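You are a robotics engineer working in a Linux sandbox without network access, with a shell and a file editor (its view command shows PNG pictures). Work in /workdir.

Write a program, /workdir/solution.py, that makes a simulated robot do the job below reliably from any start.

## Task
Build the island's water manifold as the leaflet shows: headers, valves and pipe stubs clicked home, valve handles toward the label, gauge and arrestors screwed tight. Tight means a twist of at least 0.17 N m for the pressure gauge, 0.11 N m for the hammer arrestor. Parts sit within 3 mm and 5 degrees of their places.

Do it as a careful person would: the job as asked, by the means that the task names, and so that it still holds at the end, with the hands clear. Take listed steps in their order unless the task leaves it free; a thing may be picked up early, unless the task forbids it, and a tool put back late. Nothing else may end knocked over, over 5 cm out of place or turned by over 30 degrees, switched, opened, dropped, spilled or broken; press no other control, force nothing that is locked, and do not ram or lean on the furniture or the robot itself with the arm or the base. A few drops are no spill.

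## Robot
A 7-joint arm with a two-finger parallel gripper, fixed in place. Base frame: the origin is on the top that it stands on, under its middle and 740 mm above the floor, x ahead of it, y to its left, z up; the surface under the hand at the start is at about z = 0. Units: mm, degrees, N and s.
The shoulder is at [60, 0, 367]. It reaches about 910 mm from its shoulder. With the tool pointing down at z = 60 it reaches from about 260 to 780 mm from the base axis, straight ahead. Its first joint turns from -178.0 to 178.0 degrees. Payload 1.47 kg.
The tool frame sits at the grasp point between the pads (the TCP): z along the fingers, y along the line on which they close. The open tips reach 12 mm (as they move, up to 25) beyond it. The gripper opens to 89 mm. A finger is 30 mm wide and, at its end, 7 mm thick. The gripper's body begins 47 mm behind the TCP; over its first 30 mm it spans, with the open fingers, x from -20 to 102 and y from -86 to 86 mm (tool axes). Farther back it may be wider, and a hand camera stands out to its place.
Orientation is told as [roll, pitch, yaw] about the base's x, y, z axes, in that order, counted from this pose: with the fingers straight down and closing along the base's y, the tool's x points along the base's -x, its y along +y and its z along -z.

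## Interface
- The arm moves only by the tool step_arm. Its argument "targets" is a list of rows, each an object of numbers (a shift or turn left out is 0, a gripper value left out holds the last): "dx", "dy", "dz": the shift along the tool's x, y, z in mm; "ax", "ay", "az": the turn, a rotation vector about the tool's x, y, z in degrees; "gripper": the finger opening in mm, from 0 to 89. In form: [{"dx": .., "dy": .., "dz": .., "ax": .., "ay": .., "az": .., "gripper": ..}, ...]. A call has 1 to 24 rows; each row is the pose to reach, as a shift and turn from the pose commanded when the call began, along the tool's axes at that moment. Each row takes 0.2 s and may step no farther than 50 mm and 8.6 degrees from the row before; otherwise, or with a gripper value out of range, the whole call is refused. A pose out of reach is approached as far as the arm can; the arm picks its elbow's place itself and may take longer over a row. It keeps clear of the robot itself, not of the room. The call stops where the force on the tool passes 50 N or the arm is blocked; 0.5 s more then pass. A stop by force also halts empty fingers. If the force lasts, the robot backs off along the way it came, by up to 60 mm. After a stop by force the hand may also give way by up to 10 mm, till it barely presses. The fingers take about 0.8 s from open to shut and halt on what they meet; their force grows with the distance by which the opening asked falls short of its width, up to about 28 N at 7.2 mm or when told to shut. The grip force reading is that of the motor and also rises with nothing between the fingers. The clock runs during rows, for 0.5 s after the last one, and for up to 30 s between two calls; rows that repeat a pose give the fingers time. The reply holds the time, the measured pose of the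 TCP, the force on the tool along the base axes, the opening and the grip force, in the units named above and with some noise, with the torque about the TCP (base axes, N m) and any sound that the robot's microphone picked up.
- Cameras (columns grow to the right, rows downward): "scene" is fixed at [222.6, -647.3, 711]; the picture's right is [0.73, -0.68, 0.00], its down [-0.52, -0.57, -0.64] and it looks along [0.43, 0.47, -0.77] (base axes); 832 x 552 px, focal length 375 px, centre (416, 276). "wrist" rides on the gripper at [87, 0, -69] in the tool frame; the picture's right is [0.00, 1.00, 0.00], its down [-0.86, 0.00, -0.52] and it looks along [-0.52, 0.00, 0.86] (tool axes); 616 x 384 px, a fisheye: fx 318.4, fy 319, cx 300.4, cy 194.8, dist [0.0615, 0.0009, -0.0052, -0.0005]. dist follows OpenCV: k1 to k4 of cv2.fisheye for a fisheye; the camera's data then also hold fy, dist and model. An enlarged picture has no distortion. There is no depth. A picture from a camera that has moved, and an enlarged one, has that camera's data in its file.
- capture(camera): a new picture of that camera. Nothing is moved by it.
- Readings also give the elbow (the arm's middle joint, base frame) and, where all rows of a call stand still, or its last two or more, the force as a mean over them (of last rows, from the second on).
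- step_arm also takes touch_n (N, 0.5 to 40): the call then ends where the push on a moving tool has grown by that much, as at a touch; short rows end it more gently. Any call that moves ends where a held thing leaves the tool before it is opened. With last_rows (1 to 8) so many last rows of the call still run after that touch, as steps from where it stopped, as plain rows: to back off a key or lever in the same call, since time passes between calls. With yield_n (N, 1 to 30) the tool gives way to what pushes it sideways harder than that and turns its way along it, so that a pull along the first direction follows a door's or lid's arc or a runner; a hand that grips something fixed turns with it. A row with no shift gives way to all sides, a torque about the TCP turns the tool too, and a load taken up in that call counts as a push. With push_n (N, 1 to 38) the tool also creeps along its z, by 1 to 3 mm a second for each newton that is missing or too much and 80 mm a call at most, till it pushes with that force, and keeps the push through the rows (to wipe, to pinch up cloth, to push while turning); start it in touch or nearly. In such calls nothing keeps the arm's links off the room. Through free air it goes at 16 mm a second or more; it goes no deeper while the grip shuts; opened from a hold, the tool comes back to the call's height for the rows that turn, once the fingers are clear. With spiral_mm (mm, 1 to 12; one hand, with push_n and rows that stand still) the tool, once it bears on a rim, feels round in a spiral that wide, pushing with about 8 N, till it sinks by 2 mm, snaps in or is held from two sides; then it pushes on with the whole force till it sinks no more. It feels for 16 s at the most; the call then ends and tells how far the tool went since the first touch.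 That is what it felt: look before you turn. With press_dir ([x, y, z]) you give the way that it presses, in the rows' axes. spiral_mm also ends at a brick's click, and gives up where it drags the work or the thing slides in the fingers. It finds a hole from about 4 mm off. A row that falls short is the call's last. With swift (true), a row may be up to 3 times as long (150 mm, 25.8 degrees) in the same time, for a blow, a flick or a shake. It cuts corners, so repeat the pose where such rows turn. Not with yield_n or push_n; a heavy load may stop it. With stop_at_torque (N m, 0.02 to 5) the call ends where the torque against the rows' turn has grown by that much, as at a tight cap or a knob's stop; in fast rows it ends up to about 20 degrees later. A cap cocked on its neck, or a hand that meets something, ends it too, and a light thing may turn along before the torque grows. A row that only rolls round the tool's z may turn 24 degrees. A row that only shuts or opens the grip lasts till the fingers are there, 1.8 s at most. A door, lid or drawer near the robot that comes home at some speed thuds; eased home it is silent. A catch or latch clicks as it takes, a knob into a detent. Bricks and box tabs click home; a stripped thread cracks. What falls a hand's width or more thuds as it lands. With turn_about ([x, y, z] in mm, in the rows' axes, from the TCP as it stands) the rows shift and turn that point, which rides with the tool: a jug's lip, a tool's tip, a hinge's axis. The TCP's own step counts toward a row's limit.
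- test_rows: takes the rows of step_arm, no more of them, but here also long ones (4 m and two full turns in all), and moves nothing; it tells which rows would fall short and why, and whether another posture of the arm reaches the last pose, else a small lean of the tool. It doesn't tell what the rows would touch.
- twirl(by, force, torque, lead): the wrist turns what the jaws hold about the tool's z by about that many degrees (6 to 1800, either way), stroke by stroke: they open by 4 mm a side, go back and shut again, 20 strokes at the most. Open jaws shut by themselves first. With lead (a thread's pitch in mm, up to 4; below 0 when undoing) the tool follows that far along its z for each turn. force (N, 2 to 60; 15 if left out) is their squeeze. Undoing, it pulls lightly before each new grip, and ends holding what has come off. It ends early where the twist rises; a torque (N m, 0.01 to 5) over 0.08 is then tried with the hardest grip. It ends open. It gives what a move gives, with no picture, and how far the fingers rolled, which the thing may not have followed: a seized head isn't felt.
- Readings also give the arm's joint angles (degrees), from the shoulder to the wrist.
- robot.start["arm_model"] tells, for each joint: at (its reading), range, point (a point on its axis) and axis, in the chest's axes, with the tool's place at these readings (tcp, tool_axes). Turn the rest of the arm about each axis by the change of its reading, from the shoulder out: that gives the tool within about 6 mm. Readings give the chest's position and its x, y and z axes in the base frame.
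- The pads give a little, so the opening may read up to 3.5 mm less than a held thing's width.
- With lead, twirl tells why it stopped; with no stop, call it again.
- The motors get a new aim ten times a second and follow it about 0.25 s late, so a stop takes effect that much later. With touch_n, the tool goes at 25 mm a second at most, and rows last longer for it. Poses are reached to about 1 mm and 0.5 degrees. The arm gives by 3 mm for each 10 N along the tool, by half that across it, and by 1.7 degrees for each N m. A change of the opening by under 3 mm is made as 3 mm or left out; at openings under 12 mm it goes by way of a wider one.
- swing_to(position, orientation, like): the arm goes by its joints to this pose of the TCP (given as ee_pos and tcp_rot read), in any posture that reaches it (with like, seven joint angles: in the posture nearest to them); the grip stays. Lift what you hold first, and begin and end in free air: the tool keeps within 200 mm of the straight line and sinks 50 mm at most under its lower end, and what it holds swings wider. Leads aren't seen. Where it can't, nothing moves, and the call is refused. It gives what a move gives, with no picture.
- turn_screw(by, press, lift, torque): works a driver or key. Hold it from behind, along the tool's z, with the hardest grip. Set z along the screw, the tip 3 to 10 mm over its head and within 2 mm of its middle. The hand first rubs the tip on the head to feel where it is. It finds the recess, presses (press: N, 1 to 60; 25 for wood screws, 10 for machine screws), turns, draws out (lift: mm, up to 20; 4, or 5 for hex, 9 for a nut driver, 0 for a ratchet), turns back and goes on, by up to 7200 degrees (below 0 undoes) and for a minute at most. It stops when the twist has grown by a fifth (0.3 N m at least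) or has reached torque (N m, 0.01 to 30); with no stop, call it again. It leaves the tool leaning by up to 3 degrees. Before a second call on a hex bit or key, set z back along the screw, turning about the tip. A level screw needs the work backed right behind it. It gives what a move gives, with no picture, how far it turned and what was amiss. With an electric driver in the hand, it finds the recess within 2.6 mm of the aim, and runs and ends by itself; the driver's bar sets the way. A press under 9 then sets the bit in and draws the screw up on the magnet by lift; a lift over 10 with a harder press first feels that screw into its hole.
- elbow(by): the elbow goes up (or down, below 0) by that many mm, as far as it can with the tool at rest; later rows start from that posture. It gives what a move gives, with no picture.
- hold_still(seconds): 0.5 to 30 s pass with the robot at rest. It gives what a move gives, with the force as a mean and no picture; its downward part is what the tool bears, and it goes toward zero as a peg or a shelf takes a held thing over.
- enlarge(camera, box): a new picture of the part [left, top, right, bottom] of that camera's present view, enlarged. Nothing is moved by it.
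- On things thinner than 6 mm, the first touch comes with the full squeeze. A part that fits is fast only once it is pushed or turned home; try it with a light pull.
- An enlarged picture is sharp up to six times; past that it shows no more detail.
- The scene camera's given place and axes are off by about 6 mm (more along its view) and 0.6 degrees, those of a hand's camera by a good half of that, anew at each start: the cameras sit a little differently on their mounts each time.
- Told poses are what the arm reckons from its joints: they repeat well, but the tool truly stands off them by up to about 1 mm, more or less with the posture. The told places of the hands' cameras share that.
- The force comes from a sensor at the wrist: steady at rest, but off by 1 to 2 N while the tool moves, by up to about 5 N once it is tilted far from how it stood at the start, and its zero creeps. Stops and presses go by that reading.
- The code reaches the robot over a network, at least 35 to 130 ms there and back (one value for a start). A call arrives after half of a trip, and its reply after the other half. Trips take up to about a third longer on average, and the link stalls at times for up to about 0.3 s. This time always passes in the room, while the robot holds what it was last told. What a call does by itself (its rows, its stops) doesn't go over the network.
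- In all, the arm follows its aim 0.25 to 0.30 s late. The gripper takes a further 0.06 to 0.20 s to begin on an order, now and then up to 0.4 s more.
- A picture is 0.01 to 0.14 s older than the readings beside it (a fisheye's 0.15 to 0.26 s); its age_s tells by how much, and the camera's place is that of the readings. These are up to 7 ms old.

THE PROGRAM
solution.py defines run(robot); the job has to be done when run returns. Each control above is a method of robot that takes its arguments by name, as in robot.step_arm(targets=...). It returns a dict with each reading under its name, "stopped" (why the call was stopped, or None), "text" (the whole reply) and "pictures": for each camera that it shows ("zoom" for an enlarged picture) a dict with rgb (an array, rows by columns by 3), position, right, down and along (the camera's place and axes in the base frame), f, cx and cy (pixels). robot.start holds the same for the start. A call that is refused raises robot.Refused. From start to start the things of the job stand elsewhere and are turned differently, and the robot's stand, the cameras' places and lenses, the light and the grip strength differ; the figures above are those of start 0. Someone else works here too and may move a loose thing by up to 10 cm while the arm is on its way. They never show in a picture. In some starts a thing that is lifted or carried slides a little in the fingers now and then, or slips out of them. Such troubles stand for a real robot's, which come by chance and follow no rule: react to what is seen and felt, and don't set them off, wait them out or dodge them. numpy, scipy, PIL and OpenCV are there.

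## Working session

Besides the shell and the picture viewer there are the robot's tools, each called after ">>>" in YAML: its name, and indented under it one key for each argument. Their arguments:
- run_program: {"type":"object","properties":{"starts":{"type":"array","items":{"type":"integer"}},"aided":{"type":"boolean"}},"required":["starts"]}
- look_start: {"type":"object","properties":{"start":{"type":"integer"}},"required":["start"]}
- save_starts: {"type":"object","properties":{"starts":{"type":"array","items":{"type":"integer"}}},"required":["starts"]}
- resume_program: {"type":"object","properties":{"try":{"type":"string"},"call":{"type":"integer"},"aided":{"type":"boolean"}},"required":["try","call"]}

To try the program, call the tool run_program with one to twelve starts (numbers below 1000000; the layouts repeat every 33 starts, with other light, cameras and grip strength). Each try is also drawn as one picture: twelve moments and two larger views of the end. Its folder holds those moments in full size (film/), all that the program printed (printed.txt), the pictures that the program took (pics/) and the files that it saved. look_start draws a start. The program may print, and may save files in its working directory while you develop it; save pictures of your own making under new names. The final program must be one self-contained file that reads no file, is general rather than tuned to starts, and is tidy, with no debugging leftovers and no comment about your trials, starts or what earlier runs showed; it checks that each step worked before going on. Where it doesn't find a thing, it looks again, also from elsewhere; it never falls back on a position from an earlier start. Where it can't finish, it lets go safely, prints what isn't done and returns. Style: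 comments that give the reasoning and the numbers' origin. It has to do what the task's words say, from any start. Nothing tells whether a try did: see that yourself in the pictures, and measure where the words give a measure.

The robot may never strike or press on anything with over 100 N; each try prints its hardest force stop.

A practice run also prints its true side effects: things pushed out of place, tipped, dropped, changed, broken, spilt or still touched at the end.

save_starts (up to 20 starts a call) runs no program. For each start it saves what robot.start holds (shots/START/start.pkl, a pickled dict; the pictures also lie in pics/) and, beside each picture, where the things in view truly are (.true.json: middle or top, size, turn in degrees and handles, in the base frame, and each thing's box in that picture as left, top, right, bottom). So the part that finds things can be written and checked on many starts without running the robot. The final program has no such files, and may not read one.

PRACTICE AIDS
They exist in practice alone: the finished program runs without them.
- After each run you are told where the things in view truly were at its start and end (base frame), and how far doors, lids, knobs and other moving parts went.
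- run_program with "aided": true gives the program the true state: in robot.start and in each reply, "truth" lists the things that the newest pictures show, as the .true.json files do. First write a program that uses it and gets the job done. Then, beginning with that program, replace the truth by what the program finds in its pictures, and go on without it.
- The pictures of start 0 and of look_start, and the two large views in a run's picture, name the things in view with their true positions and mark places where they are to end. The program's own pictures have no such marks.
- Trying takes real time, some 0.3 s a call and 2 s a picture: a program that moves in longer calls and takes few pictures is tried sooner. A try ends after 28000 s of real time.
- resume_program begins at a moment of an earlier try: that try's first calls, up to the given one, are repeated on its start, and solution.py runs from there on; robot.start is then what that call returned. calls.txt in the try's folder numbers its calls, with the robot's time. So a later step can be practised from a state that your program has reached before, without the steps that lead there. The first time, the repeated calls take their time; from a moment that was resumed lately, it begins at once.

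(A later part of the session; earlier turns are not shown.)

```bash
cd /workdir && cat src/30_vision.py
```

```text
# ---------------------------------------------------------------------------------------------
# Seeing
# ---------------------------------------------------------------------------------------------

MATERIALS = ["blue", "red", "copper", "brass", "wood", "white", "black"]


def colour_share(colour, rgb):
    """How much (0 to 1) white-balanced pixels look like this material.

    Measured hues: red -5 to 8, copper 12 to 26, brass 33 to 46, blue near 215. Wood shares the
    hue of brass, but its saturation stays under 0.5; the bench's stays under 0.2.
    """
    hsv = cv2.cvtColor(np.float32(rgb).reshape(1, -1, 3), cv2.COLOR_RGB2HSV).reshape(rgb.shape)
    hue, saturation, value = (hsv[..., 0] + 60) % 360 - 60, hsv[..., 1], hsv[..., 2]
    hues, saturations = {
        "blue": ((185, 200, 235, 250), (0.17, 0.35, 1.1, 1.2)),
        "red": ((-30, -15, 7, 12), (0.22, 0.42, 1.1, 1.2)),
        "copper": ((7, 12, 26, 31), (0.30, 0.50, 1.1, 1.2)),
        "brass": ((25, 31, 52, 62), (0.46, 0.58, 1.1, 1.2)),
        "wood": ((22, 28, 42, 52), (0.17, 0.27, 0.52, 0.62)),
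        "grey": ((-99, -98, 398, 399), (-1, -0.9, 0.17, 0.28)),
    }[colour]
    return (ramp(hue, *hues[:2]) * ramp(hue, hues[3], hues[2])
            * ramp(saturation, *saturations[:2]) * ramp(saturation, saturations[3], saturations[2])
            * ramp(value, 12, 30))


def edge_share(colour, inside, outside):
    """How much (0 to 1) a pair of colours looks like the rim of a piece of this material."""
    light_in, light_out = inside.mean(-1) + 4, outside.mean(-1) + 4
    if colour == "black":
        return ramp(light_in / light_out, 0.96, 0.76) * ramp(np.ptp(inside, axis=-1), 40, 22)
    if colour == "white":
        paler = ramp(inside.min(-1) / (outside.min(-1) + 4), 1.05, 1.3)
        return paler * colour_share("grey", inside)
    own, other = colour_share(colour, inside), colour_share(colour, outside)
    if colour in ("copper", "brass"):
        # Glare on metal is no rim, but metal in glare against a darker ground is one.
        other = np.maximum(other, ramp(light_out / light_in, 1.15, 1.5) * ramp(light_out, 170, 215))
        own = np.maximum(own, 0.5 * ramp(light_in, 205, 235))
    return np.clip(own - other, 0, 1)


class View:
    """A picture, with its camera's place corrected by the calibration."""

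    def __init__(self, picture, carrier, mount, grey, hiders):
        axes = np.column_stack([picture["right"], picture["down"], picture["along"]])
        self.told = pose(picture["position"], Rotation.from_matrix(axes).as_matrix())
        self.picture, self.carrier = picture, carrier
        self.correct(mount)
        self.focal = np.array([picture["f"], picture.get("fy", picture["f"])])
        self.centre = np.array([picture["cx"], picture["cy"]]) - 0.5  # pixels count from a corner
        self.bend = picture.get("dist")
        self.rgb = np.float32(picture["rgb"] / grey)
        self.smooth = cv2.GaussianBlur(self.rgb, (0, 0), 0.8)
        self.size = np.array(self.rgb.shape[1::-1])
        self.hiders = list(hiders)  # (solids, pose) of the fingers and what else is in the way

    def correct(self, mount):
        """mount takes the camera from its told place to its true one, in its carrier's frame."""
        self.pose = self.carrier @ mount @ inverse(self.carrier) @ self.told

    @property
    def eye(self):
        return self.pose[:3, 3]

    def bent(self, angle):
        """OpenCV's fisheye model: the factor by which it stretches an angle off the axis."""
        return np.polyval(np.r_[self.bend[::-1], 1], angle * angle)

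    def pixels(self, points):
        own = (np.asarray(points, float) - self.eye) @ self.pose[:3, :3]
        if self.bend is None:
            return own[..., :2] / np.maximum(own[..., 2:], 1) * self.focal + self.centre
        off = np.hypot(own[..., 0], own[..., 1]) + 1e-9
        angle = np.minimum(np.arctan2(off, own[..., 2]), 1.5)
        return own[..., :2] * (angle * self.bent(angle) / off)[..., None] * self.focal + self.centre

    def rays(self, pixels):
        flat = (np.asarray(pixels, float) - self.centre) / self.focal
        if self.bend is not None:
            off = np.linalg.norm(flat, axis=-1) + 1e-9
            angle = off
            for _ in range(6):
                angle = off / self.bent(angle)
            flat = flat * (np.tan(angle) / off)[..., None]
        return unit(np.concatenate([flat, np.ones_like(flat[..., :1])], -1)) @ self.pose[:3, :3].T

    def on_level(self, pixels, height):
        rays = self.rays(pixels)
        return self.eye + rays * ((height - self.eye[2]) / np.minimum(rays[..., 2:], -0.01))

    def shows(self, pixels, margin=3):
        return ((pixels >= margin) & (pixels < self.size - 1 - margin)).all(-1)

    def covered(self, bodies):
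        """The pixels that these (solids, pose) pairs take up, found on a coarser grid."""
        columns, rows = (np.arange(1, size, 3) for size in self.size)
        rays = self.rays(np.stack(np.meshgrid(columns, rows), -1).reshape(-1, 2))
        hit = first_hit(bodies, self.eye, rays)[1].reshape(len(rows), -1) >= 0
        return cv2.resize(np.uint8(hit), tuple(self.size), interpolation=cv2.INTER_NEAREST) > 0

    def maps(self):
        """For each material, how much each pixel shows it; NaN where the view is blocked.

        White and black count against their surroundings: by a factor of 1.35 and 1.6 in full.
        """
        maps = np.array([colour_share(material, self.smooth) for material in MATERIALS[:-2]]
                        + [np.log(self.smooth.min(-1) + 4) / np.log(1.35),
                           -np.log(self.smooth.max(-1) + 4) / np.log(1.6)], np.float32)
        maps[-2] = cv2.morphologyEx(maps[-2], cv2.MORPH_CLOSE, np.ones((5, 5)))  # bridges print
        maps[:, self.covered(self.hiders)] = maps[:, [0, -1]] = maps[:, :, [0, -1]] = np.nan
        return maps

    def unexplained(self):
        """The pixels in which a thing may yet be found: within reach, not seen at too flat a slant."""
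        ground = self.on_level(np.moveaxis(np.indices(self.size[::-1])[::-1], 0, -1), 0)
        return (np.isfinite(self.maps[0]) & (np.linalg.norm(ground - self.eye, axis=-1) < 1.7 * self.eye[2])
                & (np.linalg.norm(ground[..., :2], axis=-1) < 1100) & (ground[..., 0] > -150))

    def strike_out(self, things):
        """Takes the colours of these things out of the search. Things may lie on wood, though."""
        wood = [([solid for solid in thing.kind.solids if solid.colour == "wood"], thing.pose) for thing in things]
        rest = [([solid for solid in thing.kind.solids if solid.colour != "wood"], thing.pose) for thing in things]
        taken = self.covered(rest)
        self.maps[:-2, taken] *= 0
        self.maps[MATERIALS.index("wood"), self.covered(wood)] *= 0
        self.unexplained[taken] = False

    def colours(self, pixels):
        at = [pixels[..., 1], pixels[..., 0]]
        return np.stack([map_coordinates(self.smooth[..., c], at, order=1, mode="nearest")
                         for c in range(3)], -1)


class Outline:
    """The points of a thing's outline that a view should show, and where it does show them.

    A lenient one also counts rims that show only as a change of shade: in glare, in deep shadow,
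    or in front of something of the same colour.
    """

    def __init__(self, view, solids, T, others=(), lenient=False):
        self.view, self.lenient = view, lenient
        bodies = [(solids, T)] + list(others) + view.hiders
        palette = np.array([solid.colour for group, _ in bodies for solid in group] + [""])
        to_camera = inverse(view.pose) @ T
        spacing = max(1.5, np.sqrt(sum(solid.radius for solid in solids)) / 7)
        points, tangents, owners = [np.zeros((0, 3))], [np.zeros((0, 3))], [np.zeros(0, int)]
        for number, solid in enumerate(solids):
            own = carry(to_camera, solid.corners)
            if solid.colour == "plain" or own[:, 2].min() < 25:  # the picture cuts off what is nearer
                continue
            rim = solid.corners[cv2.convexHull(np.float32(own[:, :2] / own[:, 2:]),
                                               returnPoints=False)[:, 0]]
            sides = np.roll(rim, -1, 0) - rim
            ends = np.cumsum(np.linalg.norm(sides, axis=1))
            at = np.arange(spacing / 2, ends[-1], spacing)
            side = np.searchsorted(ends, at)
            points.append(rim[side] + sides[side] - unit(sides[side]) * (ends[side] - at)[:, None])
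            tangents.append(unit(sides[side]))
            owners.append(np.full(len(at), number))
        points, tangents, owners = map(np.concatenate, (points, tangents, owners))
        world = carry(T, points)
        pixels = view.pixels(world)
        along = view.pixels(world + 0.2 * tangents @ T[:3, :3].T) - pixels
        normals = unit(along[:, ::-1] * [1, -1])
        depth = np.linalg.norm(world - view.eye, axis=1)
        scale = view.focal[0] / depth  # pixels per mm
        nudge = normals * np.maximum(0.7 * scale, 1.0)[:, None]
        _, inner = first_hit(bodies, view.eye, view.rays(pixels - nudge))
        beyond, outer = first_hit(bodies, view.eye, view.rays(pixels + nudge))
        # An edge that runs along the line of sight is short in the picture, and counts less.
        weights = np.linalg.norm(along, axis=1) / (0.2 * scale)
        distinct = (palette[outer] != palette[owners]) | (lenient & (beyond > depth + 12))
        keep = (inner == owners) & (beyond > depth - 1.5) & distinct & view.shows(pixels) & (weights > 0.2)
        self.points, self.normals, self.scale = points[keep], normals[keep], scale[keep]
        self.weights, self.palette, self.expected = weights[keep], palette[owners[keep]], pixels[keep]
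        self.found, self.strength = self.expected, np.zeros(keep.sum())

    def search(self, reach):
        """Looks across the outline, this many mm each way, for the rim of each piece."""
        if not len(self.points):
            return self
        half = max(3.0, reach * np.median(self.scale))
        step = max(0.5, half / 24)
        offsets = np.arange(-np.ceil(half / step), np.ceil(half / step) + 1) * step
        gap = int(np.ceil(max(1.5, 0.35 * np.median(self.scale)) / step))
        wide = np.arange(-len(offsets) // 2 + 1 - gap, len(offsets) // 2 + 1 + gap) * step
        line = self.view.colours(self.expected[:, None] + wide[:, None] * self.normals[:, None])
        inside, outside = line[:, :-2 * gap], line[:, 2 * gap:]
        share = np.zeros(inside.shape[:2])
        for colour in set(self.palette):
            rows = self.palette == colour
            share[rows] = edge_share(colour, inside[rows], outside[rows])
        if self.lenient:
            change = np.linalg.norm(inside - outside, axis=2) / (inside + outside + 20).mean(2)
            share = np.maximum(share, 0.3 * ramp(change, 0.08, 0.25))
        slope = np.linalg.norm(np.gradient(line, axis=1), axis=2)[:, gap:-gap]
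        merit = share * np.sqrt(slope) * np.exp(-0.5 * (offsets / half) ** 2)
        rows, best = np.arange(len(line)), merit.argmax(1)
        # The materials tell which rim it is; the steepest change of colour tells just where.
        window = np.clip(best[:, None] + np.arange(-gap, gap + 1), 0, len(offsets) - 1)
        steep = slope[rows[:, None], window]
        steep = np.maximum(steep - 0.6 * steep.max(1, keepdims=True), 1e-9)
        offset = (offsets[window] * steep).sum(1) / steep.sum(1)
        self.found = self.expected + offset[:, None] * self.normals
        self.strength = ramp(share[rows, best], 0.1, 0.5) * self.view.shows(self.found)
        return self

    def misfit(self, T):
        """How far (mm) each point of the outline lies from the rim that was found."""
        off = self.view.pixels(carry(T, self.points)) - self.found
        return (off * self.normals).sum(1) / self.scale

    def matched(self, T):
        """How many of the outline's points have a rim at their place."""
        return (self.weights * self.strength * (np.abs(self.misfit(T)) < np.maximum(0.8, 1.3 / self.scale))).sum()

    def trust(self, T, tolerance):
        tolerance = np.maximum(tolerance, 0.5 / self.scale)
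        return self.weights * self.strength / (1 + (self.misfit(T) / tolerance) ** 2)


def refine(outlines, place, doubts, tolerance, start):
    """Gauss-Newton on the numbers that place(numbers) turns into a pose; doubts are their priors."""
    def misfits(numbers):
        T = place(numbers)
        return np.concatenate([outline.misfit(T) for outline in outlines])

    numbers = start.copy()
    for _ in range(3):
        slopes = np.column_stack([misfits(numbers + 0.01 * e) for e in np.eye(len(numbers))])
        now, T = misfits(numbers), place(numbers)
        slopes = (slopes - now[:, None]) / 0.01
        # Neighbouring points err together, so each is worth only a part of a measurement.
        trust = 0.5 * np.concatenate([outline.trust(T, tolerance) for outline in outlines])
        prior = 1 / np.asarray(doubts, float) ** 2
        numbers -= np.linalg.solve(slopes.T @ (slopes * trust[:, None]) + np.diag(prior),
                                   slopes.T @ (now * trust) + prior * numbers)
    return numbers


def support(outlines, T, least=16):
    """The share of the outline along which the pictures show a rim. Under so many points prove little."""
    return sum(outline.matched(T) for outline in outlines) / max(least, sum(outline.weights.sum() for outline in outlines))


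def converge(views, solids, place, doubts, reach, others, lenient=False):
    """Seeks the rims in ever narrower bands and refines. Returns the numbers and their support."""
    numbers = np.zeros(len(doubts))
    for band in [reach] + [r for r in reach * 0.6 ** np.arange(8) if r > 1.5] + [1.5]:
        T = place(numbers)
        outlines = [Outline(view, solids, T, others, lenient).search(band) for view in views]
        numbers = refine(outlines, place, doubts, band / 4, numbers)
    return numbers, support(outlines, place(numbers))


def fit(views, solids, T, freedoms, reach, others=(), lenient=False):
    """Moves a model till its outline lies on the pictures' rims. Returns its pose and support.

    A freedom is (axis, point, doubt): a shift along the axis if point is None, else a turn.
    """
    def place(numbers):
        moved = T
        for (axis, point, _), number in zip(freedoms, numbers):
            moved = (pose(axis * number) if point is None else turn(axis, number, point)) @ moved
        return moved

    numbers, met = converge(views, solids, place, [doubt for _, _, doubt in freedoms], reach, others, lenient)
    return place(numbers), met


def calibrate(views, T, others, seat_doubts, board_doubts):
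    """Fits a camera's true seat and the board together. Returns both, and their support.

    The doubts are those of the seat's place and turn, and of the board's place and turn.
    """
    def mount(numbers):
        return pose(numbers[:3], Rotation.from_rotvec(numbers[3:6], degrees=True).as_matrix())

    def place(numbers):
        for view in views:
            view.correct(mount(numbers))
        return pose(numbers[6:9]) @ turn(Z, numbers[9], T[:3, 3]) @ T

    doubts = np.r_[np.repeat(seat_doubts, 3), board_doubts]
    numbers, met = converge(views, BOARD.solids, place, doubts, 2.5 * seat_doubts[0], others)
    return place(numbers), mount(numbers), met
```

```bash
cd /workdir && cat src/35_search.py
```

```text
# ---------------------------------------------------------------------------------------------
# Finding things
# ---------------------------------------------------------------------------------------------

PAIRS = 64
BENCH = (680, 500)  # what lies farther than this from the board's middle is off the bench
# Support and likeness add up to 1.3 or more for a thing in plain view, and under 1 for look-alikes.
SURE, LIKELY = 1.25, 1.05


@functools.cache
def probes(kind, rest, lean):
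    """Pairs of points, one on a material and one just off it, as a slanting look would see them.

    lean is the look's slope in quarters. Returns the materials' numbers and points in the kind's
    own frame: first all inner ones, then all outer ones.
    """
    look = inverse(kind.rests[rest]) @ frame((0, 0, 0), (lean[0] / 4, lean[1] / 4, -1), X)
    corners = carry(inverse(look), kind.corners)
    gap = max(3.5, kind.radius / 18)
    step = np.sqrt(np.ptp(corners[:, 0]) * np.ptp(corners[:, 1])) / 40
    low, high = corners.min(0) - gap - 3 * step, corners.max(0) + gap + 3 * step
    grid = np.stack(np.meshgrid(np.arange(low[0], high[0], step), np.arange(low[1], high[1], step),
                                [low[2]], indexing="ij"), -1)[:, :, 0]
    depth, piece = first_hit([(kind.solids, inverse(look))], grid.reshape(-1, 3), Z[None])
    seen = np.array([solid.colour for solid in kind.solids] + [""])[piece].reshape(grid.shape[:2])
    groups = []
    for number, material in enumerate(MATERIALS):
        if (seen == material).sum() < 6:
            continue
        inset, nearest = distance_transform_edt(seen == material, return_indices=True)
        inner = np.argwhere((inset >= min(gap / 2 / step + 0.5, 0.7 * inset.max()))
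                            & (inset <= 2 * gap / step))
        rim = nearest[:, inner[:, 0], inner[:, 1]].T
        outer = np.rint(rim + unit(rim - inner) * (gap / step - 0.5)).astype(int)
        keep = seen[tuple(outer.T)] != material
        level = depth.reshape(seen.shape)[tuple(inner.T)][:, None] * Z
        groups.append(np.column_stack([np.full(len(inner), number), grid[tuple(inner.T)] + level,
                                       grid[tuple(outer.T)] + level])[keep])
    # Small patches tell much for their size, so each material counts by the root of its area.
    shares = np.concatenate([np.full(len(group), max(1, len(group)) ** -0.5) for group in groups])
    chosen = np.vstack(groups)[np.random.default_rng(0).choice(len(shares), PAIRS, p=shares / shares.sum())]
    return np.tile(chosen[:, 0].astype(int), 2), carry(look, np.vstack([chosen[:, 1:4], chosen[:, 4:]]))


def probe_pixels(view, kind, T):
    """The materials and pixels of the probes for a thing at this pose."""
    rest = int(np.argmax([R[2, :3] @ T[2, :3] for R in kind.rests]))
    ray = kind.rests[rest][:3, :3] @ T[:3, :3].T @ (T[:3, 3] - view.eye)
    lean = np.clip(np.rint(4 * ray[:2] / max(-ray[2], 1)), -6, 6)
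    materials, points = probes(kind, rest, tuple(lean))
    return materials, view.pixels(carry(T, points))


def contrasts(maps, materials, pixels):
    """For each pair: how much more the inner pixel shows the material. NaN where one is hidden."""
    at = np.clip(np.rint(pixels).astype(int), 0, np.array(maps.shape[:0:-1]) - 1)
    values = maps[materials, at[..., 1], at[..., 0]]
    return np.clip(values[..., :PAIRS] - values[..., PAIRS:], 0, 1)


def likeness(views, kind, T):
    """How well (0 to 1) the views show the thing there, and how much of it the best one takes in."""
    totals, weights, best = np.zeros(len(MATERIALS)), np.full(len(MATERIALS), 1e-9), 0.0
    for view in views:
        materials, pixels = probe_pixels(view, kind, T)
        values = contrasts(view.maps, materials, pixels)
        seen = np.isfinite(values)
        nearness = (400 / np.linalg.norm(T[:3, 3] - view.eye)) ** 4
        np.add.at(totals, materials[:PAIRS][seen], nearness * values[seen])
        np.add.at(weights, materials[:PAIRS][seen], nearness)
        best = max(best, seen.mean())
    # A look-alike mostly lacks one of the materials, so the weakest of the main ones counts extra.
    weakest = (totals / weights)[weights > 0.12 * weights.sum()].min()
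    return 0.7 * totals.sum() / weights.sum() + 0.3 * weakest, best


def sweep(view, kind, rest, level, free):
    """Tries a resting thing at all free pixels and turns. Returns the best (score, pose) pairs."""
    R = kind.rests[rest]
    above = carry(R, kind.solids[0].middle) + 400 * Z
    key = kind.solids[first_hit([(kind.solids, R)], above, -Z[None])[1][0]]
    key = kind.solids[0] if key.colour == "plain" else key
    anchor = carry(R, key.middle)
    size = kind.radius * view.focal[0] / view.eye[2]  # in pixels
    stride = max(2, int(size / 28))
    shown = view.maps[MATERIALS.index(key.colour)]
    shown = np.nan_to_num(shown, nan=np.nanmedian(shown))
    if key.colour in ("white", "black"):
        shown = shown - cv2.blur(shown, (int(4 * size),) * 2)
    free = free & (cv2.dilate(shown, np.ones((5, 5))) > 0.4)  # spread over glare and print
    seeds = np.argwhere(free[::stride, ::stride])[:, ::-1] * stride
    step = np.clip(500 / kind.radius, 4, 12)
    yaws = [0] if kind.round and abs(R[2, 2]) > 0.99 else np.arange(0, 360, step)
    turned = [turn(Z, yaw) @ shifted(R, -anchor) for yaw in yaws]
    tiles = seeds // (20 * min(stride, 3)) @ [1, 1000]
    found = []
    for tile in np.unique(tiles):
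        own = seeds[tiles == tile]
        place = view.on_level(own.mean(0), level + anchor[2])
        materials, pixels = zip(*[probe_pixels(view, kind, shifted(T, place)) for T in turned])
        values = contrasts(view.maps, np.array(materials), pixels + (own - own.mean(0))[:, None, None])
        scores = np.nan_to_num(values, nan=0.2).mean(-1)
        places = view.on_level(own, level + anchor[2])
        for _ in range(2):
            seed, yaw = np.unravel_index(scores.argmax(), scores.shape)
            found.append((scores[seed, yaw], shifted(turned[yaw], places[seed])))
            scores[np.linalg.norm(places - places[seed], axis=1) < 20] = 0
    return [entry for entry in found if entry[0] > 0.27]


def sweep_leaflet(views, board):
    """The best (score, pose) pairs for the leaflet, which faces the work from behind the board.

    It is too large for one view and too printed for the probes, but its sheet has a pale margin.
    """
    sheet = LEAFLET.solids[0].corners[[0, 4, 6, 2]]
    sides = np.roll(sheet, -1, 0) - sheet
    rim = (sheet + np.linspace(0.04, 0.96, PAIRS // 4)[:, None, None] * sides).reshape(-1, 3)
    inward = np.tile(7 * unit(np.roll(sides, -1, 0)), (PAIRS // 4, 1))
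    places = carry(board, list(itertools.product(range(-240, 241, 10), range(120, 341, 10), [-BOARD_TOP])))
    found = []
    for yaw in azimuth(board[:3, 0]) + np.arange(-30, 31, 2):
        points = places[:, None] + carry(turn(Z, yaw), np.vstack([rim + inward, rim - inward]))
        scores = np.nansum([contrasts(view.maps, MATERIALS.index("white"), view.pixels(points)) for view in views], (0, 2))
        found += [(scores[k] / PAIRS, pose(places[k]) @ turn(Z, yaw)) for k in scores.argsort()[-5:]]
    return found


def resting_freedoms(kind, T, slack=1.0):
    """A thing slides and turns freely on its surface; slack lets it lean or lie higher."""
    middle = T[:3, 3]
    lean = slack * 60 / kind.radius
    freedoms = [(X, None, 10), (Y, None, 10), (Z, None, slack * 40 / kind.radius), (Z, middle, 10),
                (X, middle, lean), (Y, middle, lean)]
    return freedoms + ([(T[:3, 2], middle, 8 * slack)] if kind.name == "valve" else [])


class Thing:
    """A thing that has been seen. Once built in, it is no longer free to be anywhere else."""

    def __init__(self, kind, T, built=False):
        self.kind, self.pose, self.built = kind, T, built
        self.clicked, self.presses, self.mishaps = False, 0, 0

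    @property
    def body(self):
        return self.kind.solids, self.pose

    @property
    def place(self):
        return self.pose[:3, 3]

    @property
    def points(self):
        return carry(self.pose, self.kind.points)

    def gap(self, points):
        """How far each point lies outside the thing."""
        own = carry(inverse(self.pose), points)
        return np.min([solid.outside(own) for solid in self.kind.solids], axis=0)


def neighbours(things, kind, T):
    """The bodies that are near enough to hide a part of a thing at this pose."""
    return [thing.body for thing in things
            if np.linalg.norm(thing.place - T[:3, 3]) < thing.kind.radius + kind.radius + 60
            or thing.kind is LEAFLET]


def overlap(one, other):
    """Whether a piece of one lies in the other. Stubs do stand in their holder."""
    cores = carry(one.pose, [solid.middle for solid in one.kind.solids])
    return other.gap(cores).min() < 1 and (one.kind.name, other.kind) != ("stub", PIPE_HOLDER)


def alike(kind, A, B):
    """Whether two poses show the same thing lying the same way."""
    here, there = (carry(T, [solid.middle for solid in kind.solids]) for T in (A, B))
    apart = np.linalg.norm(here[:, None] - there, axis=2).min(1).max()
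    return apart < max(10, kind.radius / 8) and abs(abs(A[2, 2]) - abs(B[2, 2])) < 0.3


def best_views(views, kind, T, count):
    def worth(view):
        return likeness([view], kind, T)[1] ** 2 * view.focal[0] / np.linalg.norm(T[:3, 3] - view.eye)
    return sorted(views, key=worth, reverse=True)[:count]


def possible(kind, T, known):
    """Whether a thing can lie there: on the bench, and a stub at its holder's height only in that holder."""
    def own(other_kind):
        return [np.abs(carry(inverse(thing.pose), T[:3, 3])[:2]) for thing in known if thing.kind is other_kind]

    raised = kind.name == "stub" and abs(T[2, 3] - kind.rests[0][2, 3]) < 4
    return (all((place < BENCH).all() for place in own(BOARD))
            and all((place < (125, 25)).all() for place in own(PIPE_HOLDER) if raised))


def locate(views, kind, known, wanted, least=LIKELY, phantoms=()):
    """Finds up to so many more things of this kind. The views have the known ones struck out.

    Phantoms are things that a close look has not borne out; a find like them counts for less.
    """
    boards = [thing for thing in known if thing.kind is BOARD]
    checked = []

    def swept(rests):
        if kind is LEAFLET:
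            yield from sweep_leaflet(views, boards[0].pose)
            return
        for view in views:
            on_board = view.covered([board.body for board in boards])
            for rest in rests:
                yield from sweep(view, kind, rest, 0, view.unexplained & ~on_board)
                yield from sweep(view, kind, rest, BOARD_TOP, view.unexplained & on_board)

    def check(rests):
        candidates = [entry for entry in swept(rests) if possible(kind, entry[1], known)]
        candidates.sort(key=lambda entry: -entry[0] - likeness(views, kind, entry[1])[0])
        tried = []
        for _, T in candidates:
            if any(overlap(Thing(kind, T), thing) for thing in known) or any(alike(kind, T, old) for old in tried):
                continue
            fitted, met = fit(best_views(views, kind, T, 3), kind.solids, T, resting_freedoms(kind, T),
                              max(6, kind.radius / 12), neighbours(known, kind, T))
            tried.append(T)
            doubt = 0.12 * sum(phantom.kind is kind and alike(kind, fitted, phantom.pose) for phantom in phantoms)
            doubt -= 0.2 * (kind is LEAFLET)  # its print takes this much from its likeness
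            checked.append((met + likeness(views, kind, fitted)[0] - doubt, Thing(kind, fitted)))
            note(kind, "candidate", fitted[:3, 3], fitted[:3, 2], round(met, 2), round(checked[-1][0] - met, 2))  #DBG
            if len(tried) >= (wanted + 2 if len(best(SURE)) == wanted else 3 * wanted + 6):
                break

    def best(least):
        chosen = []
        for merit, thing in sorted(checked, key=lambda entry: -entry[0]):
            if merit > least and not any(overlap(thing, other) for other in chosen):
                chosen.append(thing)
        return chosen[:wanted]

    check(range(kind.usual))
    if len(best(LIKELY)) < wanted and len(kind.rests) > kind.usual:
        check(range(kind.usual, len(kind.rests)))
    found = best(least)
    for view in views:
        view.strike_out(found)
    return found


def in_view(view, thing, others):
    """The share of a thing that a view takes in, with nothing else in front of it."""
    points = thing.points[::len(thing.kind.points) // 80]
    depths = np.linalg.norm(points - view.eye, axis=1)
    nearer = first_hit(others + view.hiders, view.eye, unit(points - view.eye))[0] < depths - 2
    return (view.shows(view.pixels(points)) & ~nearer).mean()


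def at_rest(kind, T, level):
    """The pose nearest to T in which the thing rests on a surface at this height."""
    def unlike(rest):
        tipped = abs(rest[2, 2] - T[2, 2]) if kind.round else angle_between(rest[2, :3], T[2, :3]) / 57
        return tipped + abs(level + rest[2, 3] - T[2, 3]) / 100

    rest = min(kind.rests + [rest @ END_OVER_END for rest in kind.rests if kind.two_ended], key=unlike)
    lengthwise = 2 if abs(rest[2, 2]) < 0.9 else 0
    yaw = azimuth(T[:3, lengthwise]) - azimuth(rest[:3, lengthwise])
    return pose((*T[:2, 3], level)) @ turn(Z, yaw) @ rest


def rim_length(views, solids, T, others, lenient=False):
    """How much of the outline the views show. Unlike the share, it doesn't favour a pose that hides much."""
    return sum(Outline(view, solids, T, others, lenient).search(1.5).matched(T) for view in views)


def seek_handle(views, kind, T, freedoms, others):
    """A valve's pose, with the handle sought by itself: it is small beside the body, and may point anywhere."""
    body, handle = kind.solids[:3], kind.solids[3:]
    T = fit(views, body, T, freedoms, 6, others + [(handle, T)])[0]
    spins = range(0, 360, 5 if abs(T[2, 2]) > 0.9 else 180)
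    poses = [T @ turn(Z, spin) if abs(T[2, 2]) > 0.9 else turn(Z, spin, T[:3, 3]) @ T for spin in spins]
    lengths = [rim_length(views, handle, turned, others + [(body, T)], True) for turned in poses]
    # Where the handle is hidden, chance decides; so it takes a clear gain to overrule what was thought.
    return poses[np.argmax(lengths) if max(lengths) > 1.1 * lengths[0] + 8 else 0]


def refit(views, thing, others, level):
    """A loose thing's pose and support: resting on this level, unless it clearly leans on something."""
    kind, start = thing.kind, thing.pose
    if kind.name == "valve":
        start = seek_handle(views, kind, start, resting_freedoms(kind, start, 0.5), others)
    T = at_rest(kind, start, level)
    flat, flat_met = fit(views, kind.solids, T, resting_freedoms(kind, T, 0.5), 7, others)
    if flat_met > 0.62 and abs(T[2, 3] - thing.place[2]) < 3:
        return flat, flat_met
    tipped, met = fit(views, kind.solids, start, resting_freedoms(kind, start, 4), 7, others)
    above_bench = carry(tipped, kind.corners)[:, 2].min() > level - 2
    return (tipped, met) if above_bench and met > flat_met + 0.15 else (flat, flat_met)


def refit_built(views, kind, T, others):
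    """The pose and support of a part that should be at T, in its seat."""
    middle = T[:3, 3]
    freedoms = [(X, None, 2), (Y, None, 2), (Z, None, 2), (X, middle, 1), (Y, middle, 1), (Z, middle, 0.3)]
    if kind.name == "header":
        # One that has missed its clips lies on their lips, somewhat along them.
        starts = [T @ pose(shift) for shift in ((0, 0, 0), (-7, 0, 6), (7, 0, 6))]
        return max((fit(views, kind.solids, start, freedoms, 6, others) for start in starts), key=lambda entry: entry[1])
    if kind.name != "valve":
        return fit(views, kind.solids, T, freedoms, 6, others)
    T = seek_handle(views, kind, T, freedoms, others)
    others = others + [(kind.solids[:3], T)]
    freedoms = [(T[:3, 2], T[:3, 3], 5), (X, None, 1), (Y, None, 1), (Z, None, 1)]
    T = fit(views, kind.solids[3:], T, freedoms, 2.5, others, True)[0]
    # The handle's bar is the proof, as a stub may hide the body. In full view it has some 40 points.
    return T, support([Outline(view, kind.solids[4:], T, others).search(1.5) for view in views], T, 35)


def refit_held(views, kind, T, width, others):
    """The pose of a part in the fingers that should be at T, or None if it can't be made out.

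    Between the pads it can slide, tip about the closing line, and roll about its own axis. The
    first view is the wrist's, which looks along the plane of these moves and hardly sees depth.
    """
    across, closing, along = views[0].carrier[:3, :3].T
    pads = carry(views[0].carrier, Z * (fingertip(width) - 8))
    lengthwise = 0 if kind.name == "header" else 2

    def attempt(start, slack):
        freedoms = [(across, None, slack), (along, None, slack), (closing, None, 0.5),
                    (closing, pads, 1.5 * slack), (across, pads, 0.3), (along, pads, 0.3)]
        rolling = [] if kind.round else [(start[:3, lengthwise], start[:3, 3], slack)]
        fitted, share = fit(views, kind.solids, start, freedoms + rolling, 2.5 * slack, others, True)
        return rim_length(views, kind.solids, fitted, others, True), share, fitted

    length, share, fitted = attempt(T, 1)
    note("  hold", kind, "still", length, share, off(T, fitted))  #DBG
    if share < 0.72:
        ahead, aside = T[:3, lengthwise], np.cross(closing, T[:3, lengthwise])
        starts = [turn(closing, tip, pads) @ shifted(T, ahead * slide)
                  for tip, slide in itertools.product((0, -12, 12, -26, 26), (0, -8, 8))]
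        starts += [shifted(T, np.array([ahead, aside]).T @ heading(bearing)[:2] * slide)
                   for slide, step in ((7, 60), (14, 45)) for bearing in range(90, 450, step)]
        slid = max((attempt(start, 3) for start in starts), key=lambda entry: entry[0])
        note("  hold", kind, "slid", *slid[:2], off(T, slid[2]))  #DBG
        # The freer fit always gains a little by chance; a true slide gains half as much again.
        if slid[0] > 1.2 * length + 15:
            length, share, fitted = attempt(slid[2], 2)
    if share < 0.33:
        return None
    # The pictures and the plan of the grasp are each good to about 0.7 mm.
    moved = np.linalg.norm(carry(fitted, kind.corners) - carry(T, kind.corners), axis=1).mean()
    return blend(T, fitted, 0.5 + 0.5 * ramp(moved, 1.5, 3.5))


def bench_grey(pictures):
    """The camera's colour cast, from the grey bench that fills most of the pictures' middles."""
    rgb = np.vstack([cv2.blur(np.float32(rgb), (5, 5))[60:-60:4, 120:-120:4].reshape(-1, 3)
                     for rgb in pictures])
    rgb = rgb[(rgb.min(1) > 35) & (rgb.max(1) < 235)]
    tints = rgb / rgb.mean(1, keepdims=True)
    grey = np.ones(3)
    for spread in (0.4, 0.25, 0.15, 0.1):
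        grey = np.median(tints[np.ptp(tints / grey, axis=1) < spread], axis=0)
    return grey
```

```bash
cd /workdir && cat src/45_grasps.py src/50_planning.py
```

```text
# ---------------------------------------------------------------------------------------------
# Grasps
# ---------------------------------------------------------------------------------------------

class Grasp:
    """The tool's pose in a thing's frame, the width that it closes on, and how poor a hold it is."""

    def __init__(self, T, width, cost):
        self.pose, self.width, self.cost = T, width, cost


# Holds on round parts: the tool's slant from the part's axis, the height of the fingertips'
# middle on that axis, and a cost. A lying part has to be stood up, so its best holds slant by
# 50 to 60 degrees: the hand then clears both the bench and the header. On a valve the fingers
# stay on the cuff, over the handle.
HOLDS = {
    "valve": (26.3, [(0, 12, 0), (25, 15, 0.3), (40, 18, 0.8), (50, 19.5, 0.3), (60, 21, 0), (70, 22.5, 0.3),
                     (90, 23.5, 0.5)]),
    "stub": (16, [(0, 27, 0), (20, 25, 0.2), (35, 22, 0.4), (50, 18, 0.6), (60, 12, 0.8), (90, 0, 1)]),
    "arrestor": (25, [(0, 29, 0), (25, 26, 0.2), (40, 12, 0.5), (50, 5, 0), (50, 22, 0.4), (60, 8, 0.1),
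                      (60, 24, 0.5), (60, -10, 0.5), (70, 10, 0.5), (90, 5, 0.5), (90, 28, 1), (90, -12, 1),
                      (115, 8, 1), (130, 8, 1), (180, -14, 1)]),
    "gauge": (50.8, [(0, 13, 0), (20, 11, 0.1), (35, 10, 0.2), (50, 10, 0.4), (65, 11, 0.7), (90, 12, 1),
                     (120, 12, 0.5), (130, 11, 0.5), (150, 10, 0.5), (180, 8, 0.5)]),
}


def slanted(slant, height, depth, width, flip):
    """A hold on a cylinder about z, from its +x side; the tips' middle is depth past the axis."""
    tip = turn(Y, slant) @ frame((0, 0, 0), -Z, flip * X)
    return pose((-depth, 0, height)) @ tip @ pose(-Z * fingertip(width))


def round_grasps(kind, T):
    """Holds from all sides of a round part; of one that lies, only those from above."""
    width, holds = HOLDS[kind.name]
    ends = (UPRIGHT, END_OVER_END) if kind.two_ended else (UPRIGHT,)
    holds = list(itertools.product(ends, holds, (1, -1)))
    if abs(T[2, 2]) > 0.9:
        return [Grasp(end @ turn(Z, side) @ slanted(slant, height, 1.5 if slant % 180 else 0, width, flip), width, cost)
                for end, (slant, height, cost), flip in holds for side in range(0, 360 if slant % 180 else 180, 18)]
    found = []

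    def add(end, side, hold, width, cost, spare):
        """Draws the hold back, by spare at most, till the fingers stay 2.2 mm over the bench."""
        turned = end @ turn(Z, azimuth((T @ end)[2, :3]) + side)
        tips = np.vstack([solid.corners for opening in (width, width + 8) for solid in finger_shapes(opening)])
        back = max(0, 2.2 - carry(T @ turned @ hold, tips)[:, 2].min()) / (T @ turned)[2, 0]
        if back < spare:
            found.append(Grasp(turned @ pose(X * back) @ hold, width, cost + 2 * ramp(back / spare, 0.5, 1)))

    for (end, (slant, height, cost), flip), side in itertools.product(holds, (0, -10, 10, -20, 20, -30, 30)):
        # The lower corner of a tip, 15 mm from its middle, has to pass the axis by 2 mm.
        spare = 2 + 15 * abs(np.cos(np.radians(slant)))
        add(end, side, slanted(slant, height, 4, width, flip), width, cost + abs(side) / 30, spare)
    if kind.name == "valve":
        # One that lies along a wall, or far out, can still be taken by its two ends.
        for side, aside, flip in itertools.product(range(-48, 49, 8), (0, -7, 7, -13, 13), (1, -1)):
            hold = frame((fingertip(60) - 8, aside, 0), -X, flip * Y)
            add(UPRIGHT, side, hold, 60, 1 + abs(aside) / 15 + abs(side) / 60, 14)
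    return found


@functools.cache
def header_grasps(kind):
    """Holds on the tube. Its weight and its two clips both have their middle near x = 5."""
    found = []
    for x, roll, pitch, flip in itertools.product(
            (5, -6, -18, 18, 30, 41, 55, -35), (0, -20, 20, -38, 38, -52, 52, -62, 62, -75, 75, -90, 90),
            (0, -20, 20, -35, 35), (1, -1)):
        hold = turn(X, roll) @ turn(Y, -90) @ slanted(90 + pitch, -x, 6 if roll % 90 == 0 else 3, 28.4, flip)
        # The camera can't make out what comes nearer than 45 mm.
        near = np.linalg.norm(kind.points - carry(hold, CAMERA[:3, 3]), axis=1).min()
        found.append(Grasp(hold, 28.4, abs(x - 5) / 30 + abs(pitch) / 40 + abs(roll) / 50 + ramp(near, 45, 25)))
    return found


def grasps(thing):
    """The grasps of a thing that come from above, the firmest first.

    After mishaps with the thing their order is stirred, so that a poor grasp is not tried for ever.
    """
    kind, T = thing.kind, thing.pose
    found, stir = [], np.random.default_rng(thing.mishaps)
    for grasp in header_grasps(kind) if kind.name == "header" else round_grasps(kind, T):
        tilt = angle_between((T @ grasp.pose)[:3, 2], -Z)
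        if tilt < 62:
            cost = grasp.cost + ramp(tilt, 42, 62) + min(thing.mishaps, 2) * stir.random()
            found.append(Grasp(grasp.pose, grasp.width, cost))
    return sorted(found, key=lambda grasp: grasp.cost)

# ---------------------------------------------------------------------------------------------
# Planning
# ---------------------------------------------------------------------------------------------

LIFT = 70  # straight moves to and from a thing are this long
SIDE_LIMIT = 700  # the bench ends 600 mm each side of the board; a wall and a next bench follow
DEAD_END = 20  # a cost above that of any transfer that leads to the goal
STAND_POINTS = np.vstack([solid.surface(9) for solid in STAND])
# The arm as balls: (frame of forward(), centre, radius).
ARM_BALLS = [(1, (0, 0, 0), 72), (1, (-70, 0, 70), 60), (1, (-77, 0, 150), 55), (1, (-77, 0, 230), 55),
             (2, (0, 0, 0), 62), (2, (-76, 0, 0), 58), (2, (-76, 0, 45), 46)]
# The two ends of the shoulder's housing, and how near to them the robot lets the last five balls come.
HOUSING, HOUSING_ROOM = np.array([(0, 80, 0), (0, -65, 0)]), np.array([128, 128, 128, 82, 82])


@functools.cache
def hand_points(width, coarse=False):
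    """Points on the fingers, and on the rest of the hand, in the tool frame."""
    shapes = finger_shapes(width)
    return (np.vstack([solid.surface(9 if coarse else 3) for solid in shapes[:4]]),
            np.vstack([solid.surface(18 if coarse else 9) for solid in shapes[4:] + HAND_BODY]))


@functools.cache
def own_tree(kind):
    return cKDTree(kind.points)


def leaves_room(thing, stance):
    """Whether the hand is clear of the thing's other parts, at this stance and on its way there."""
    for out in (0, 10, 20, 30, 40):
        own = inverse(thing.pose) @ shifted(stance.tool, stance.way * out)
        for points, room in zip(hand_points(stance.opening), (1.5, 5)):
            if own_tree(thing.kind).query(carry(own, points), distance_upper_bound=room)[0].min() < room:
                return False
    return True


class Stance:
    """A pose of the tool at a thing, with the opening, the way out and the posture at its end."""

    def __init__(self, tool, opening, way, joints, cost):
        self.tool, self.opening, self.way, self.joints, self.cost = tool, opening, way, joints, cost

    @property
    def above(self):
        return shifted(self.tool, self.way * LIFT)


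class Space:
    """What the robot has to keep clear of: the things, its own stand, the bench and the sides."""

    def __init__(self, things, floor=0):
        self.things, self.floor = things, floor
        self.board = next((thing.pose for thing in things if thing.kind is BOARD), None)
        self.tree = cKDTree(np.vstack([STAND_POINTS] + [thing.points for thing in things]))
        self.known = {}

    def gaps(self, points, limit):
        """Each point's distance from all but the bench, up to the limit."""
        gaps = np.minimum(self.tree.query(points, distance_upper_bound=limit)[0], limit)
        if self.board is not None:
            gaps = np.minimum(gaps, SIDE_LIMIT - np.abs((points - self.board[:3, 3]) @ self.board[:3, 0]))
        return gaps

    def arm_gaps(self, joints, held):
        """For rows of joint angles: the arm's distance from all else, and from these points of the hand."""
        frames = forward(joints)
        centres = np.stack([frames[k, :, :3, :3] @ centre + frames[k, :, :3, 3] for k, centre, _ in ARM_BALLS], 1)
        radii = np.array([radius for _, _, radius in ARM_BALLS])
        gaps = (np.minimum(self.gaps(centres, 130), centres[..., 2] - self.floor) - radii).min(1)
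        upper_arm = SHOULDER + np.linspace(0, 1, 5)[:, None] * (frames[1, :, None, :3, 3] - SHOULDER)
        links = np.concatenate([upper_arm, centres[:, 1:4]], 1) - frames[0, :, None, :3, 3]
        own = cKDTree(held).query(links @ frames[0, :, :3, :3])[0].min(1) - 58
        ends = SHOULDER + HOUSING @ about(2, -np.radians(np.atleast_2d(joints)[:, 0]))
        housing = np.linalg.norm(centres[:, None, 2:] - ends[:, :, None], axis=3) - HOUSING_ROOM
        return np.min([gaps, own, housing.min((1, 2))], axis=0)

    def efforts(self, joints, width):
        """For rows of joint angles: the cost of their strain and of lack of room; inf if they won't do."""
        gaps = self.arm_gaps(joints, hand_points(width, True)[1]) if len(joints) else np.zeros(0)
        return np.where(allowed(joints) & (gaps > 5), strain(joints) + 2 * ramp(gaps, 30, 5) ** 2, np.inf)

    def way_in(self, options, efforts, above, width):
        """Of postures at a thing, the cheapest that follows on from one at the pose above. Its cost and that one."""
        higher = postures(above) if np.isfinite(efforts).any() else []
        if len(higher):
            apart = np.abs(higher[:, None] - options).max(2)
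            costs = np.maximum(self.efforts(higher, width), efforts[apart.argmin(1)]) + apart.min(1) / 100
            costs[apart.min(1) > 45] = np.inf
            return costs.min(), higher[costs.argmin()]
        return np.inf, None

    def hand_cost(self, T, width, way):
        """0 where the hand has ample room all the way out from this pose, inf where it has none."""
        fingers, body = (carry(T, points) for points in hand_points(width))
        if fingers[:, 2].min() < 1.2 or body[:, 2].min() < 6:
            return np.inf
        finger_gap, body_gap = 4.5, 16
        for out in (0, 12, 30, 50, LIFT):
            finger_gap = min(finger_gap, self.gaps(fingers + out * way, finger_gap).min())
            body_gap = min(body_gap, self.gaps(body + out * way, body_gap).min())
            if finger_gap < 1.5 or body_gap < 5:
                return np.inf
        return 2 * ramp(finger_gap, 4.5, 1.5) ** 2 + 2 * ramp(body_gap, 16, 5) ** 2

    def stance(self, T, width):
        """How the hand can close on, or let go of, something this wide at T; None if it can't."""
        key = (width, T.round(1).tobytes())
            self.known[key] = None
            way = unit(Z - T[:3, 1] * T[2, 1])  # as near to straight up as the fingers allow
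            tight, wide = round(width + 6), round(width + 11)
            # Wide fingers forgive more, but only the tight ones show that nothing else lies between.
            if self.hand_cost(T, tight, way) < np.inf:
                cost, opening = min((self.hand_cost(T, wide, way), wide), (self.hand_cost(T, tight, way), tight))
                options = postures(T)
                effort, joints = self.way_in(options, self.efforts(options, opening), shifted(T, way * LIFT), opening)
                if effort < np.inf:
                    self.known[key] = Stance(T, opening, way, joints, cost + effort)

    def put(self, grasp, goals, joints=None):
        """The best (cost, goal, stance) for a thing in this grasp, of (cost, pose) goals; or None."""
        best = None
        for cost, goal in sorted(goals, key=lambda entry: entry[0]):
            if best and cost >= best[0] - 0.3:
                break
            T = goal @ grasp.pose
            stance = self.stance(T, grasp.width) if T[2, 2] < -0.25 else None
            if stance:
                # Turning the wrist over needs a high, wide swing, which is best done empty-handed.
                swing = 0 if joints is None else np.abs(stance.joints - joints)[2:6].max() / 120
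                if not best or cost + stance.cost + swing < best[0]:
                    best = (cost + stance.cost + swing, goal, stance)
        return best

    def transfer(self, thing, goals, first=False):
        """The best (cost, grasp, stance, goal) that takes a thing to a goal in one go, or None."""
        best = None
        for grasp in grasps(thing):
            if best and (first or grasp.cost > best[0] - 0.5):
                break
            if not any((goal @ grasp.pose)[2, 2] < -0.25 for _, goal in goals):
                continue
            pick = self.stance(thing.pose @ grasp.pose, grasp.width)
            if pick and (not best or grasp.cost + pick.cost < best[0] - 0.3) and leaves_room(thing, pick):
                put = self.put(grasp, goals, pick.joints)
                if put and (not best or grasp.cost + pick.cost + put[0] < best[0]):
                    best = (grasp.cost + pick.cost + put[0], grasp, pick, put[1])
        return best

    def pressing(self, point, opening, tilts, mishaps):
        """The stance for the fingertips on a point, at one of these (tilt, cost) pairs; or None."""
        best, stir = (np.inf, None), np.random.default_rng(mishaps)
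        for tilt, cost in tilts:
            for side, roll in itertools.product(range(0, 360 if tilt else 1, 60), range(0, 360, 30)):
                tip = pose(point) @ turn(heading(side), tilt) @ frame((0, 0, 0), -Z, heading(roll))
                own = cost + min(mishaps, 2) * 2 * stir.random()
                stance = self.stance(tip @ pose(-Z * fingertip(opening)), opening - 6) if own < best[0] else None
                if stance and own + stance.cost < best[0]:
                    best = (own + stance.cost, stance)
        return best[1]

    def stroke(self, T, width):
        """For screwing in what the tool holds at T: (start pose, posture above it, angle) or None."""
        opening = round(width + 10)
        turned = {spin: T @ turn(Z, spin) for spin in range(0, 360, 15)}
        costs = {spin: self.hand_cost(turned[spin], opening, Z) for spin in turned}
        best = None
        for first, angle in itertools.product(turned, (150, 120, 90, 60, 30)):
            cost = max(costs[(first + spin) % 360] for spin in range(0, angle + 1, 15)) + (150 - angle) / 40
            if cost >= (best[0] if best else np.inf):
                continue
            options = postures(turned[first])
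            efforts = np.max([self.efforts(options + np.eye(7)[6] * angle * share, opening)
                              for share in (0, 0.5, 1)], axis=0)
            effort, above = self.way_in(options, efforts, shifted(turned[first], Z * 45), opening)
            if cost + effort < (best[0] if best else np.inf):
                best = (cost + effort, turned[first], above, angle)
        return best and best[1:]

    def swivel(self, thing, angle):
        """For turning a built-in valve about z by a grip on its cuff: the stance, or None."""
        best = (np.inf, None)
        for grasp in grasps(thing):
            if grasp.cost > best[0] - 0.5:
                break
            stances = []
            for spin in np.linspace(0, angle, int(abs(angle) / 8) + 2):
                stances.append(self.stance(turn(Z, spin, thing.place) @ thing.pose @ grasp.pose, grasp.width))
                if not stances[-1] or np.abs(stances[-1].joints - stances[0].joints).max() > 60 + abs(angle):
                    break
            else:
                cost = grasp.cost + max(stance.cost for stance in stances)
                if cost < best[0] and leaves_room(thing, stances[0]):
                    best = (cost, stances[0])
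        return best[1]

    def free_spots(self, near):
        """The six best places on the bench to set something down: roomy, in easy reach, near."""
        grid = np.stack(np.meshgrid(np.arange(-470, 471, 30), np.arange(-240, 301, 30), [0]), -1)
        spots = carry(self.board, grid.reshape(-1, 3)) * (1, 1, 0)
        room = cKDTree(self.tree.data[:, :2]).query(spots[:, :2])[0]
        reach = np.linalg.norm((spots - SHOULDER)[:, :2], axis=1)
        worth = (np.minimum(room, 160) - np.maximum(np.abs(reach - 440) - 100, 0)
                 - 0.05 * np.linalg.norm(spots - near, axis=1))
        chosen = []
        for _ in range(6):
            chosen.append(spots[worth.argmax()])
            worth[np.linalg.norm(spots - chosen[-1], axis=1) < 110] = -np.inf
        return chosen

    def perches(self, kind, spot):
        """The poses in which a thing has room to be set down at a spot."""
        poses = [pose(spot) @ turn(Z, yaw) @ rest for rest in kind.perches for yaw in range(0, 360, 30)]
        return [T for T in poses if self.gaps(carry(T, kind.points), 25).min() == 25]

    def layover(self, thing, goals):
        """The best transfer to a spot on the bench, from which the thing can go on to the goals.

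        Returns it with the (cost, pose) pairs of that spot, or None. Where no spot leads on, the
        cost is over DEAD_END and the choice is left to chance: another one may lead on from there.
        """
        kind, best, stir = thing.kind, None, np.random.default_rng(thing.mishaps)
        for spot in self.free_spots(thing.place):
            places = []
            for T in self.perches(kind, spot):
                onward = self.transfer(Thing(kind, T), goals, first=True) if goals else (0,)
                places.append((onward[0] if onward else DEAD_END + 5 * stir.random(), T))
                if onward and kind.name == "header" and T[2, 2] > 0.9:
                    # Let go short of upright, it drops onto its feet; it would stay leaning at 37 degrees.
                    places += [(onward[0] + abs(lean) / 20, pose(spot) @ kind.resting(pose(rotation=T[:3, :3]) @ turn(X, lean)))
                               for lean in (-22, -14, 14, 22)]
            plan = self.transfer(thing, places)
            if plan and (not best or plan[0] < best[0][0]):
                best = plan, places
            if best and best[0][0] < 7:
                break
        return best

    def way_out(self, thing, tool, width):
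        """The shifts that bring a held thing out from under the plate, if it lies there."""
        points = thing.points

        def roofed(shift, heights):
            return any(PLATE.outside(points + shift + Z * height).min() < 3 for height in heights)

        if not roofed(0, range(0, 105, 15)):
            return []
        hand = carry(tool, np.vstack(hand_points(round(width), True)))
        options = []
        for lift, length, bearing in itertools.product((26, 12, 2), (25, 50, 90, 140), range(0, 360, 30)):
            slide = Z * lift + heading(bearing) * length
            if roofed(0, [lift]) or roofed(slide - heading(bearing) * 8, range(0, 105, 15)):
                continue
            path = [slide - heading(bearing) * length * share for share in (0.7, 0.35, 0)]
            if min(self.gaps(hand + shift, 5).min() for shift in path) == 5 and len(postures(shifted(tool, slide))):
                brushed = sum((self.gaps(points + shift, 3) < 3).sum() for shift in path)
                options.append((length + 5 * brushed - lift, lift, tuple(slide)))
        return [Z * min(options)[1], np.array(min(options)[2])] if options else None

    def route(self, start, end, width, load):
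        """Joint angles to pass through from start to end, with these points of a held thing."""
        held = np.vstack(hand_points(round(width), True) + (load,))

        def gaps(joints):
            tools = forward(joints)[0]
            points = held @ tools[:, :3, :3].transpose(0, 2, 1) + tools[:, None, :3, 3]
            hand = np.minimum(self.gaps(points, 40), points[..., 2] - self.floor).min(1)
            return np.minimum(hand, self.arm_gaps(joints, held) + 15)

        @functools.cache
        def risk(a, b):
            steps = np.linspace(a, b, int(np.abs(np.subtract(a, b)).max() / 3) + 2)
            # A swing is fast and blind. It keeps 12 mm clear, and less only near an end that has less.
            from_ends = np.linalg.norm(forward(steps)[0, :, None, :3, 3] - forward([start, end])[0, :, :3, 3], axis=2)
            room, least = gaps(steps), np.minimum(12, (at_ends + 0.03 * from_ends).min(1))
            return 60 * (ramp(room, 40, 10) ** 2).sum() if (room > least).all() else np.inf

        def length(path):
            return np.abs(np.diff(path, axis=0)).max(1).sum() + 20 * len(path)

        def cost(path):
            return length(path) + sum(risk(tuple(a), tuple(b)) for a, b in itertools.pairwise(path))

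        def ways_up(joints):
            """From a posture: as it is, or straight up; and from there with the elbow drawn high."""
            ways = [[joints]]
            for height in (70, 150, 240):
                above = nearest_posture(shifted(forward(joints)[0, 0], Z * height), ways[-1][-1], 20)
                if above is not None:
                    above[1] = max(above[1], -32)
                    ways += [ways[-1] + [above]] if allowed(above[None])[0] else []
            for way, share in itertools.product(ways[::2], (0.4, 1)):
                high = way[-1].copy()
                high[[1, 3]] += share * ((np.clip(high[1], -30, -15), 105) - high[[1, 3]])
                high[5] -= (high - way[-1])[[1, 3]].sum() * np.cos(np.radians(high[4]))
                ways += [way + [high]] if allowed(high[None])[0] else []
            return ways

        def detour(trees):
            """Grows the clear ways from both ends by random hops, till two of them meet."""
            stir = np.random.default_rng(len(self.tree.data))
            for count in range(600):
                grown, other = trees[count % 2], trees[1 - count % 2]
                aim = stir.normal(start + stir.random() * (end - start), 30)
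                way = min(grown, key=lambda way: np.linalg.norm(way[-1] - aim))
                tip = way[-1] + (aim - way[-1]) * min(1, stir.uniform(4, 30) / np.abs(aim - way[-1]).max())
                if allowed(tip[None])[0] and cost([way[-1], tip]) < np.inf:
                    grown.append(way + [tip])
                    back = min(other, key=lambda way: np.linalg.norm(way[-1] - tip))
                    if cost([tip, back[-1]]) < np.inf:
                        return (grown[-1] + back[::-1])[::-1 if count % 2 else 1]
            return None

        at_ends = gaps(np.array([start, end])) - 3
        outs, backs, chosen = ways_up(start), ways_up(end), None
        for path in sorted((out + back[::-1] for out in outs for back in backs), key=length):
            best = cost(chosen) if chosen else np.inf
            if length(path) > best:
                break
            if cost(path) < best:
                chosen = path
        if not chosen: note("  detour", start, end, at_ends)  #DBG
        chosen = chosen or detour([[way for way in ways if len(way) == 1 or cost(way) < np.inf] for ways in (outs, backs)])
        return chosen and chosen[1:]

    def lookouts(self, point, distance, joints, bearing=None, roll=None):
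        """Postures, the best first, from which the wrist camera sees the point: from above, or from this bearing."""
        hiders = [(STAND, np.eye(4))] + [thing.body for thing in self.things if thing.kind is LEAFLET]
        options = []
        for slant, side in [(0, 0)] + list(itertools.product((18, 35), range(0, 360, 45))):
            back = Z * np.cos(np.radians(slant)) + heading(side) * np.sin(np.radians(slant))
            wanted = Z if bearing is None else unit(Z + 0.55 * heading(bearing))
            eye = point + back * distance
            if first_hit(hiders, eye, -back[None])[0][0] < distance - 20:
                continue
            for turned in range(0, 360, 45):
                T = frame(eye, -back, heading(turned)) @ inverse(CAMERA)
                found = postures(T, np.arange(-168.0, 169, 4))
                if len(found):
                    # A wrist that is turned over is slow to get out of, and no look is worth that.
                    costs = strain(found) + np.abs(found - joints).max(1) / 150 + 4 * ramp(found[:, 5], 0, -30)
                    twist = 0 if roll is None else angle_between(heading(turned), heading(roll)) / 30
                    options.append((costs.min() + angle_between(back, wanted) / 12 + twist, found[costs.argmin()]))
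        hand = np.vstack(hand_points(89, True))
        for _, option in sorted(options, key=lambda entry: entry[0]):
            points = carry(forward(option)[0, 0], hand)
            if min(self.gaps(points, 30).min(), points[:, 2].min() - self.floor, self.arm_gaps(option, hand)[0] + 10) > 25:
                yield option
```

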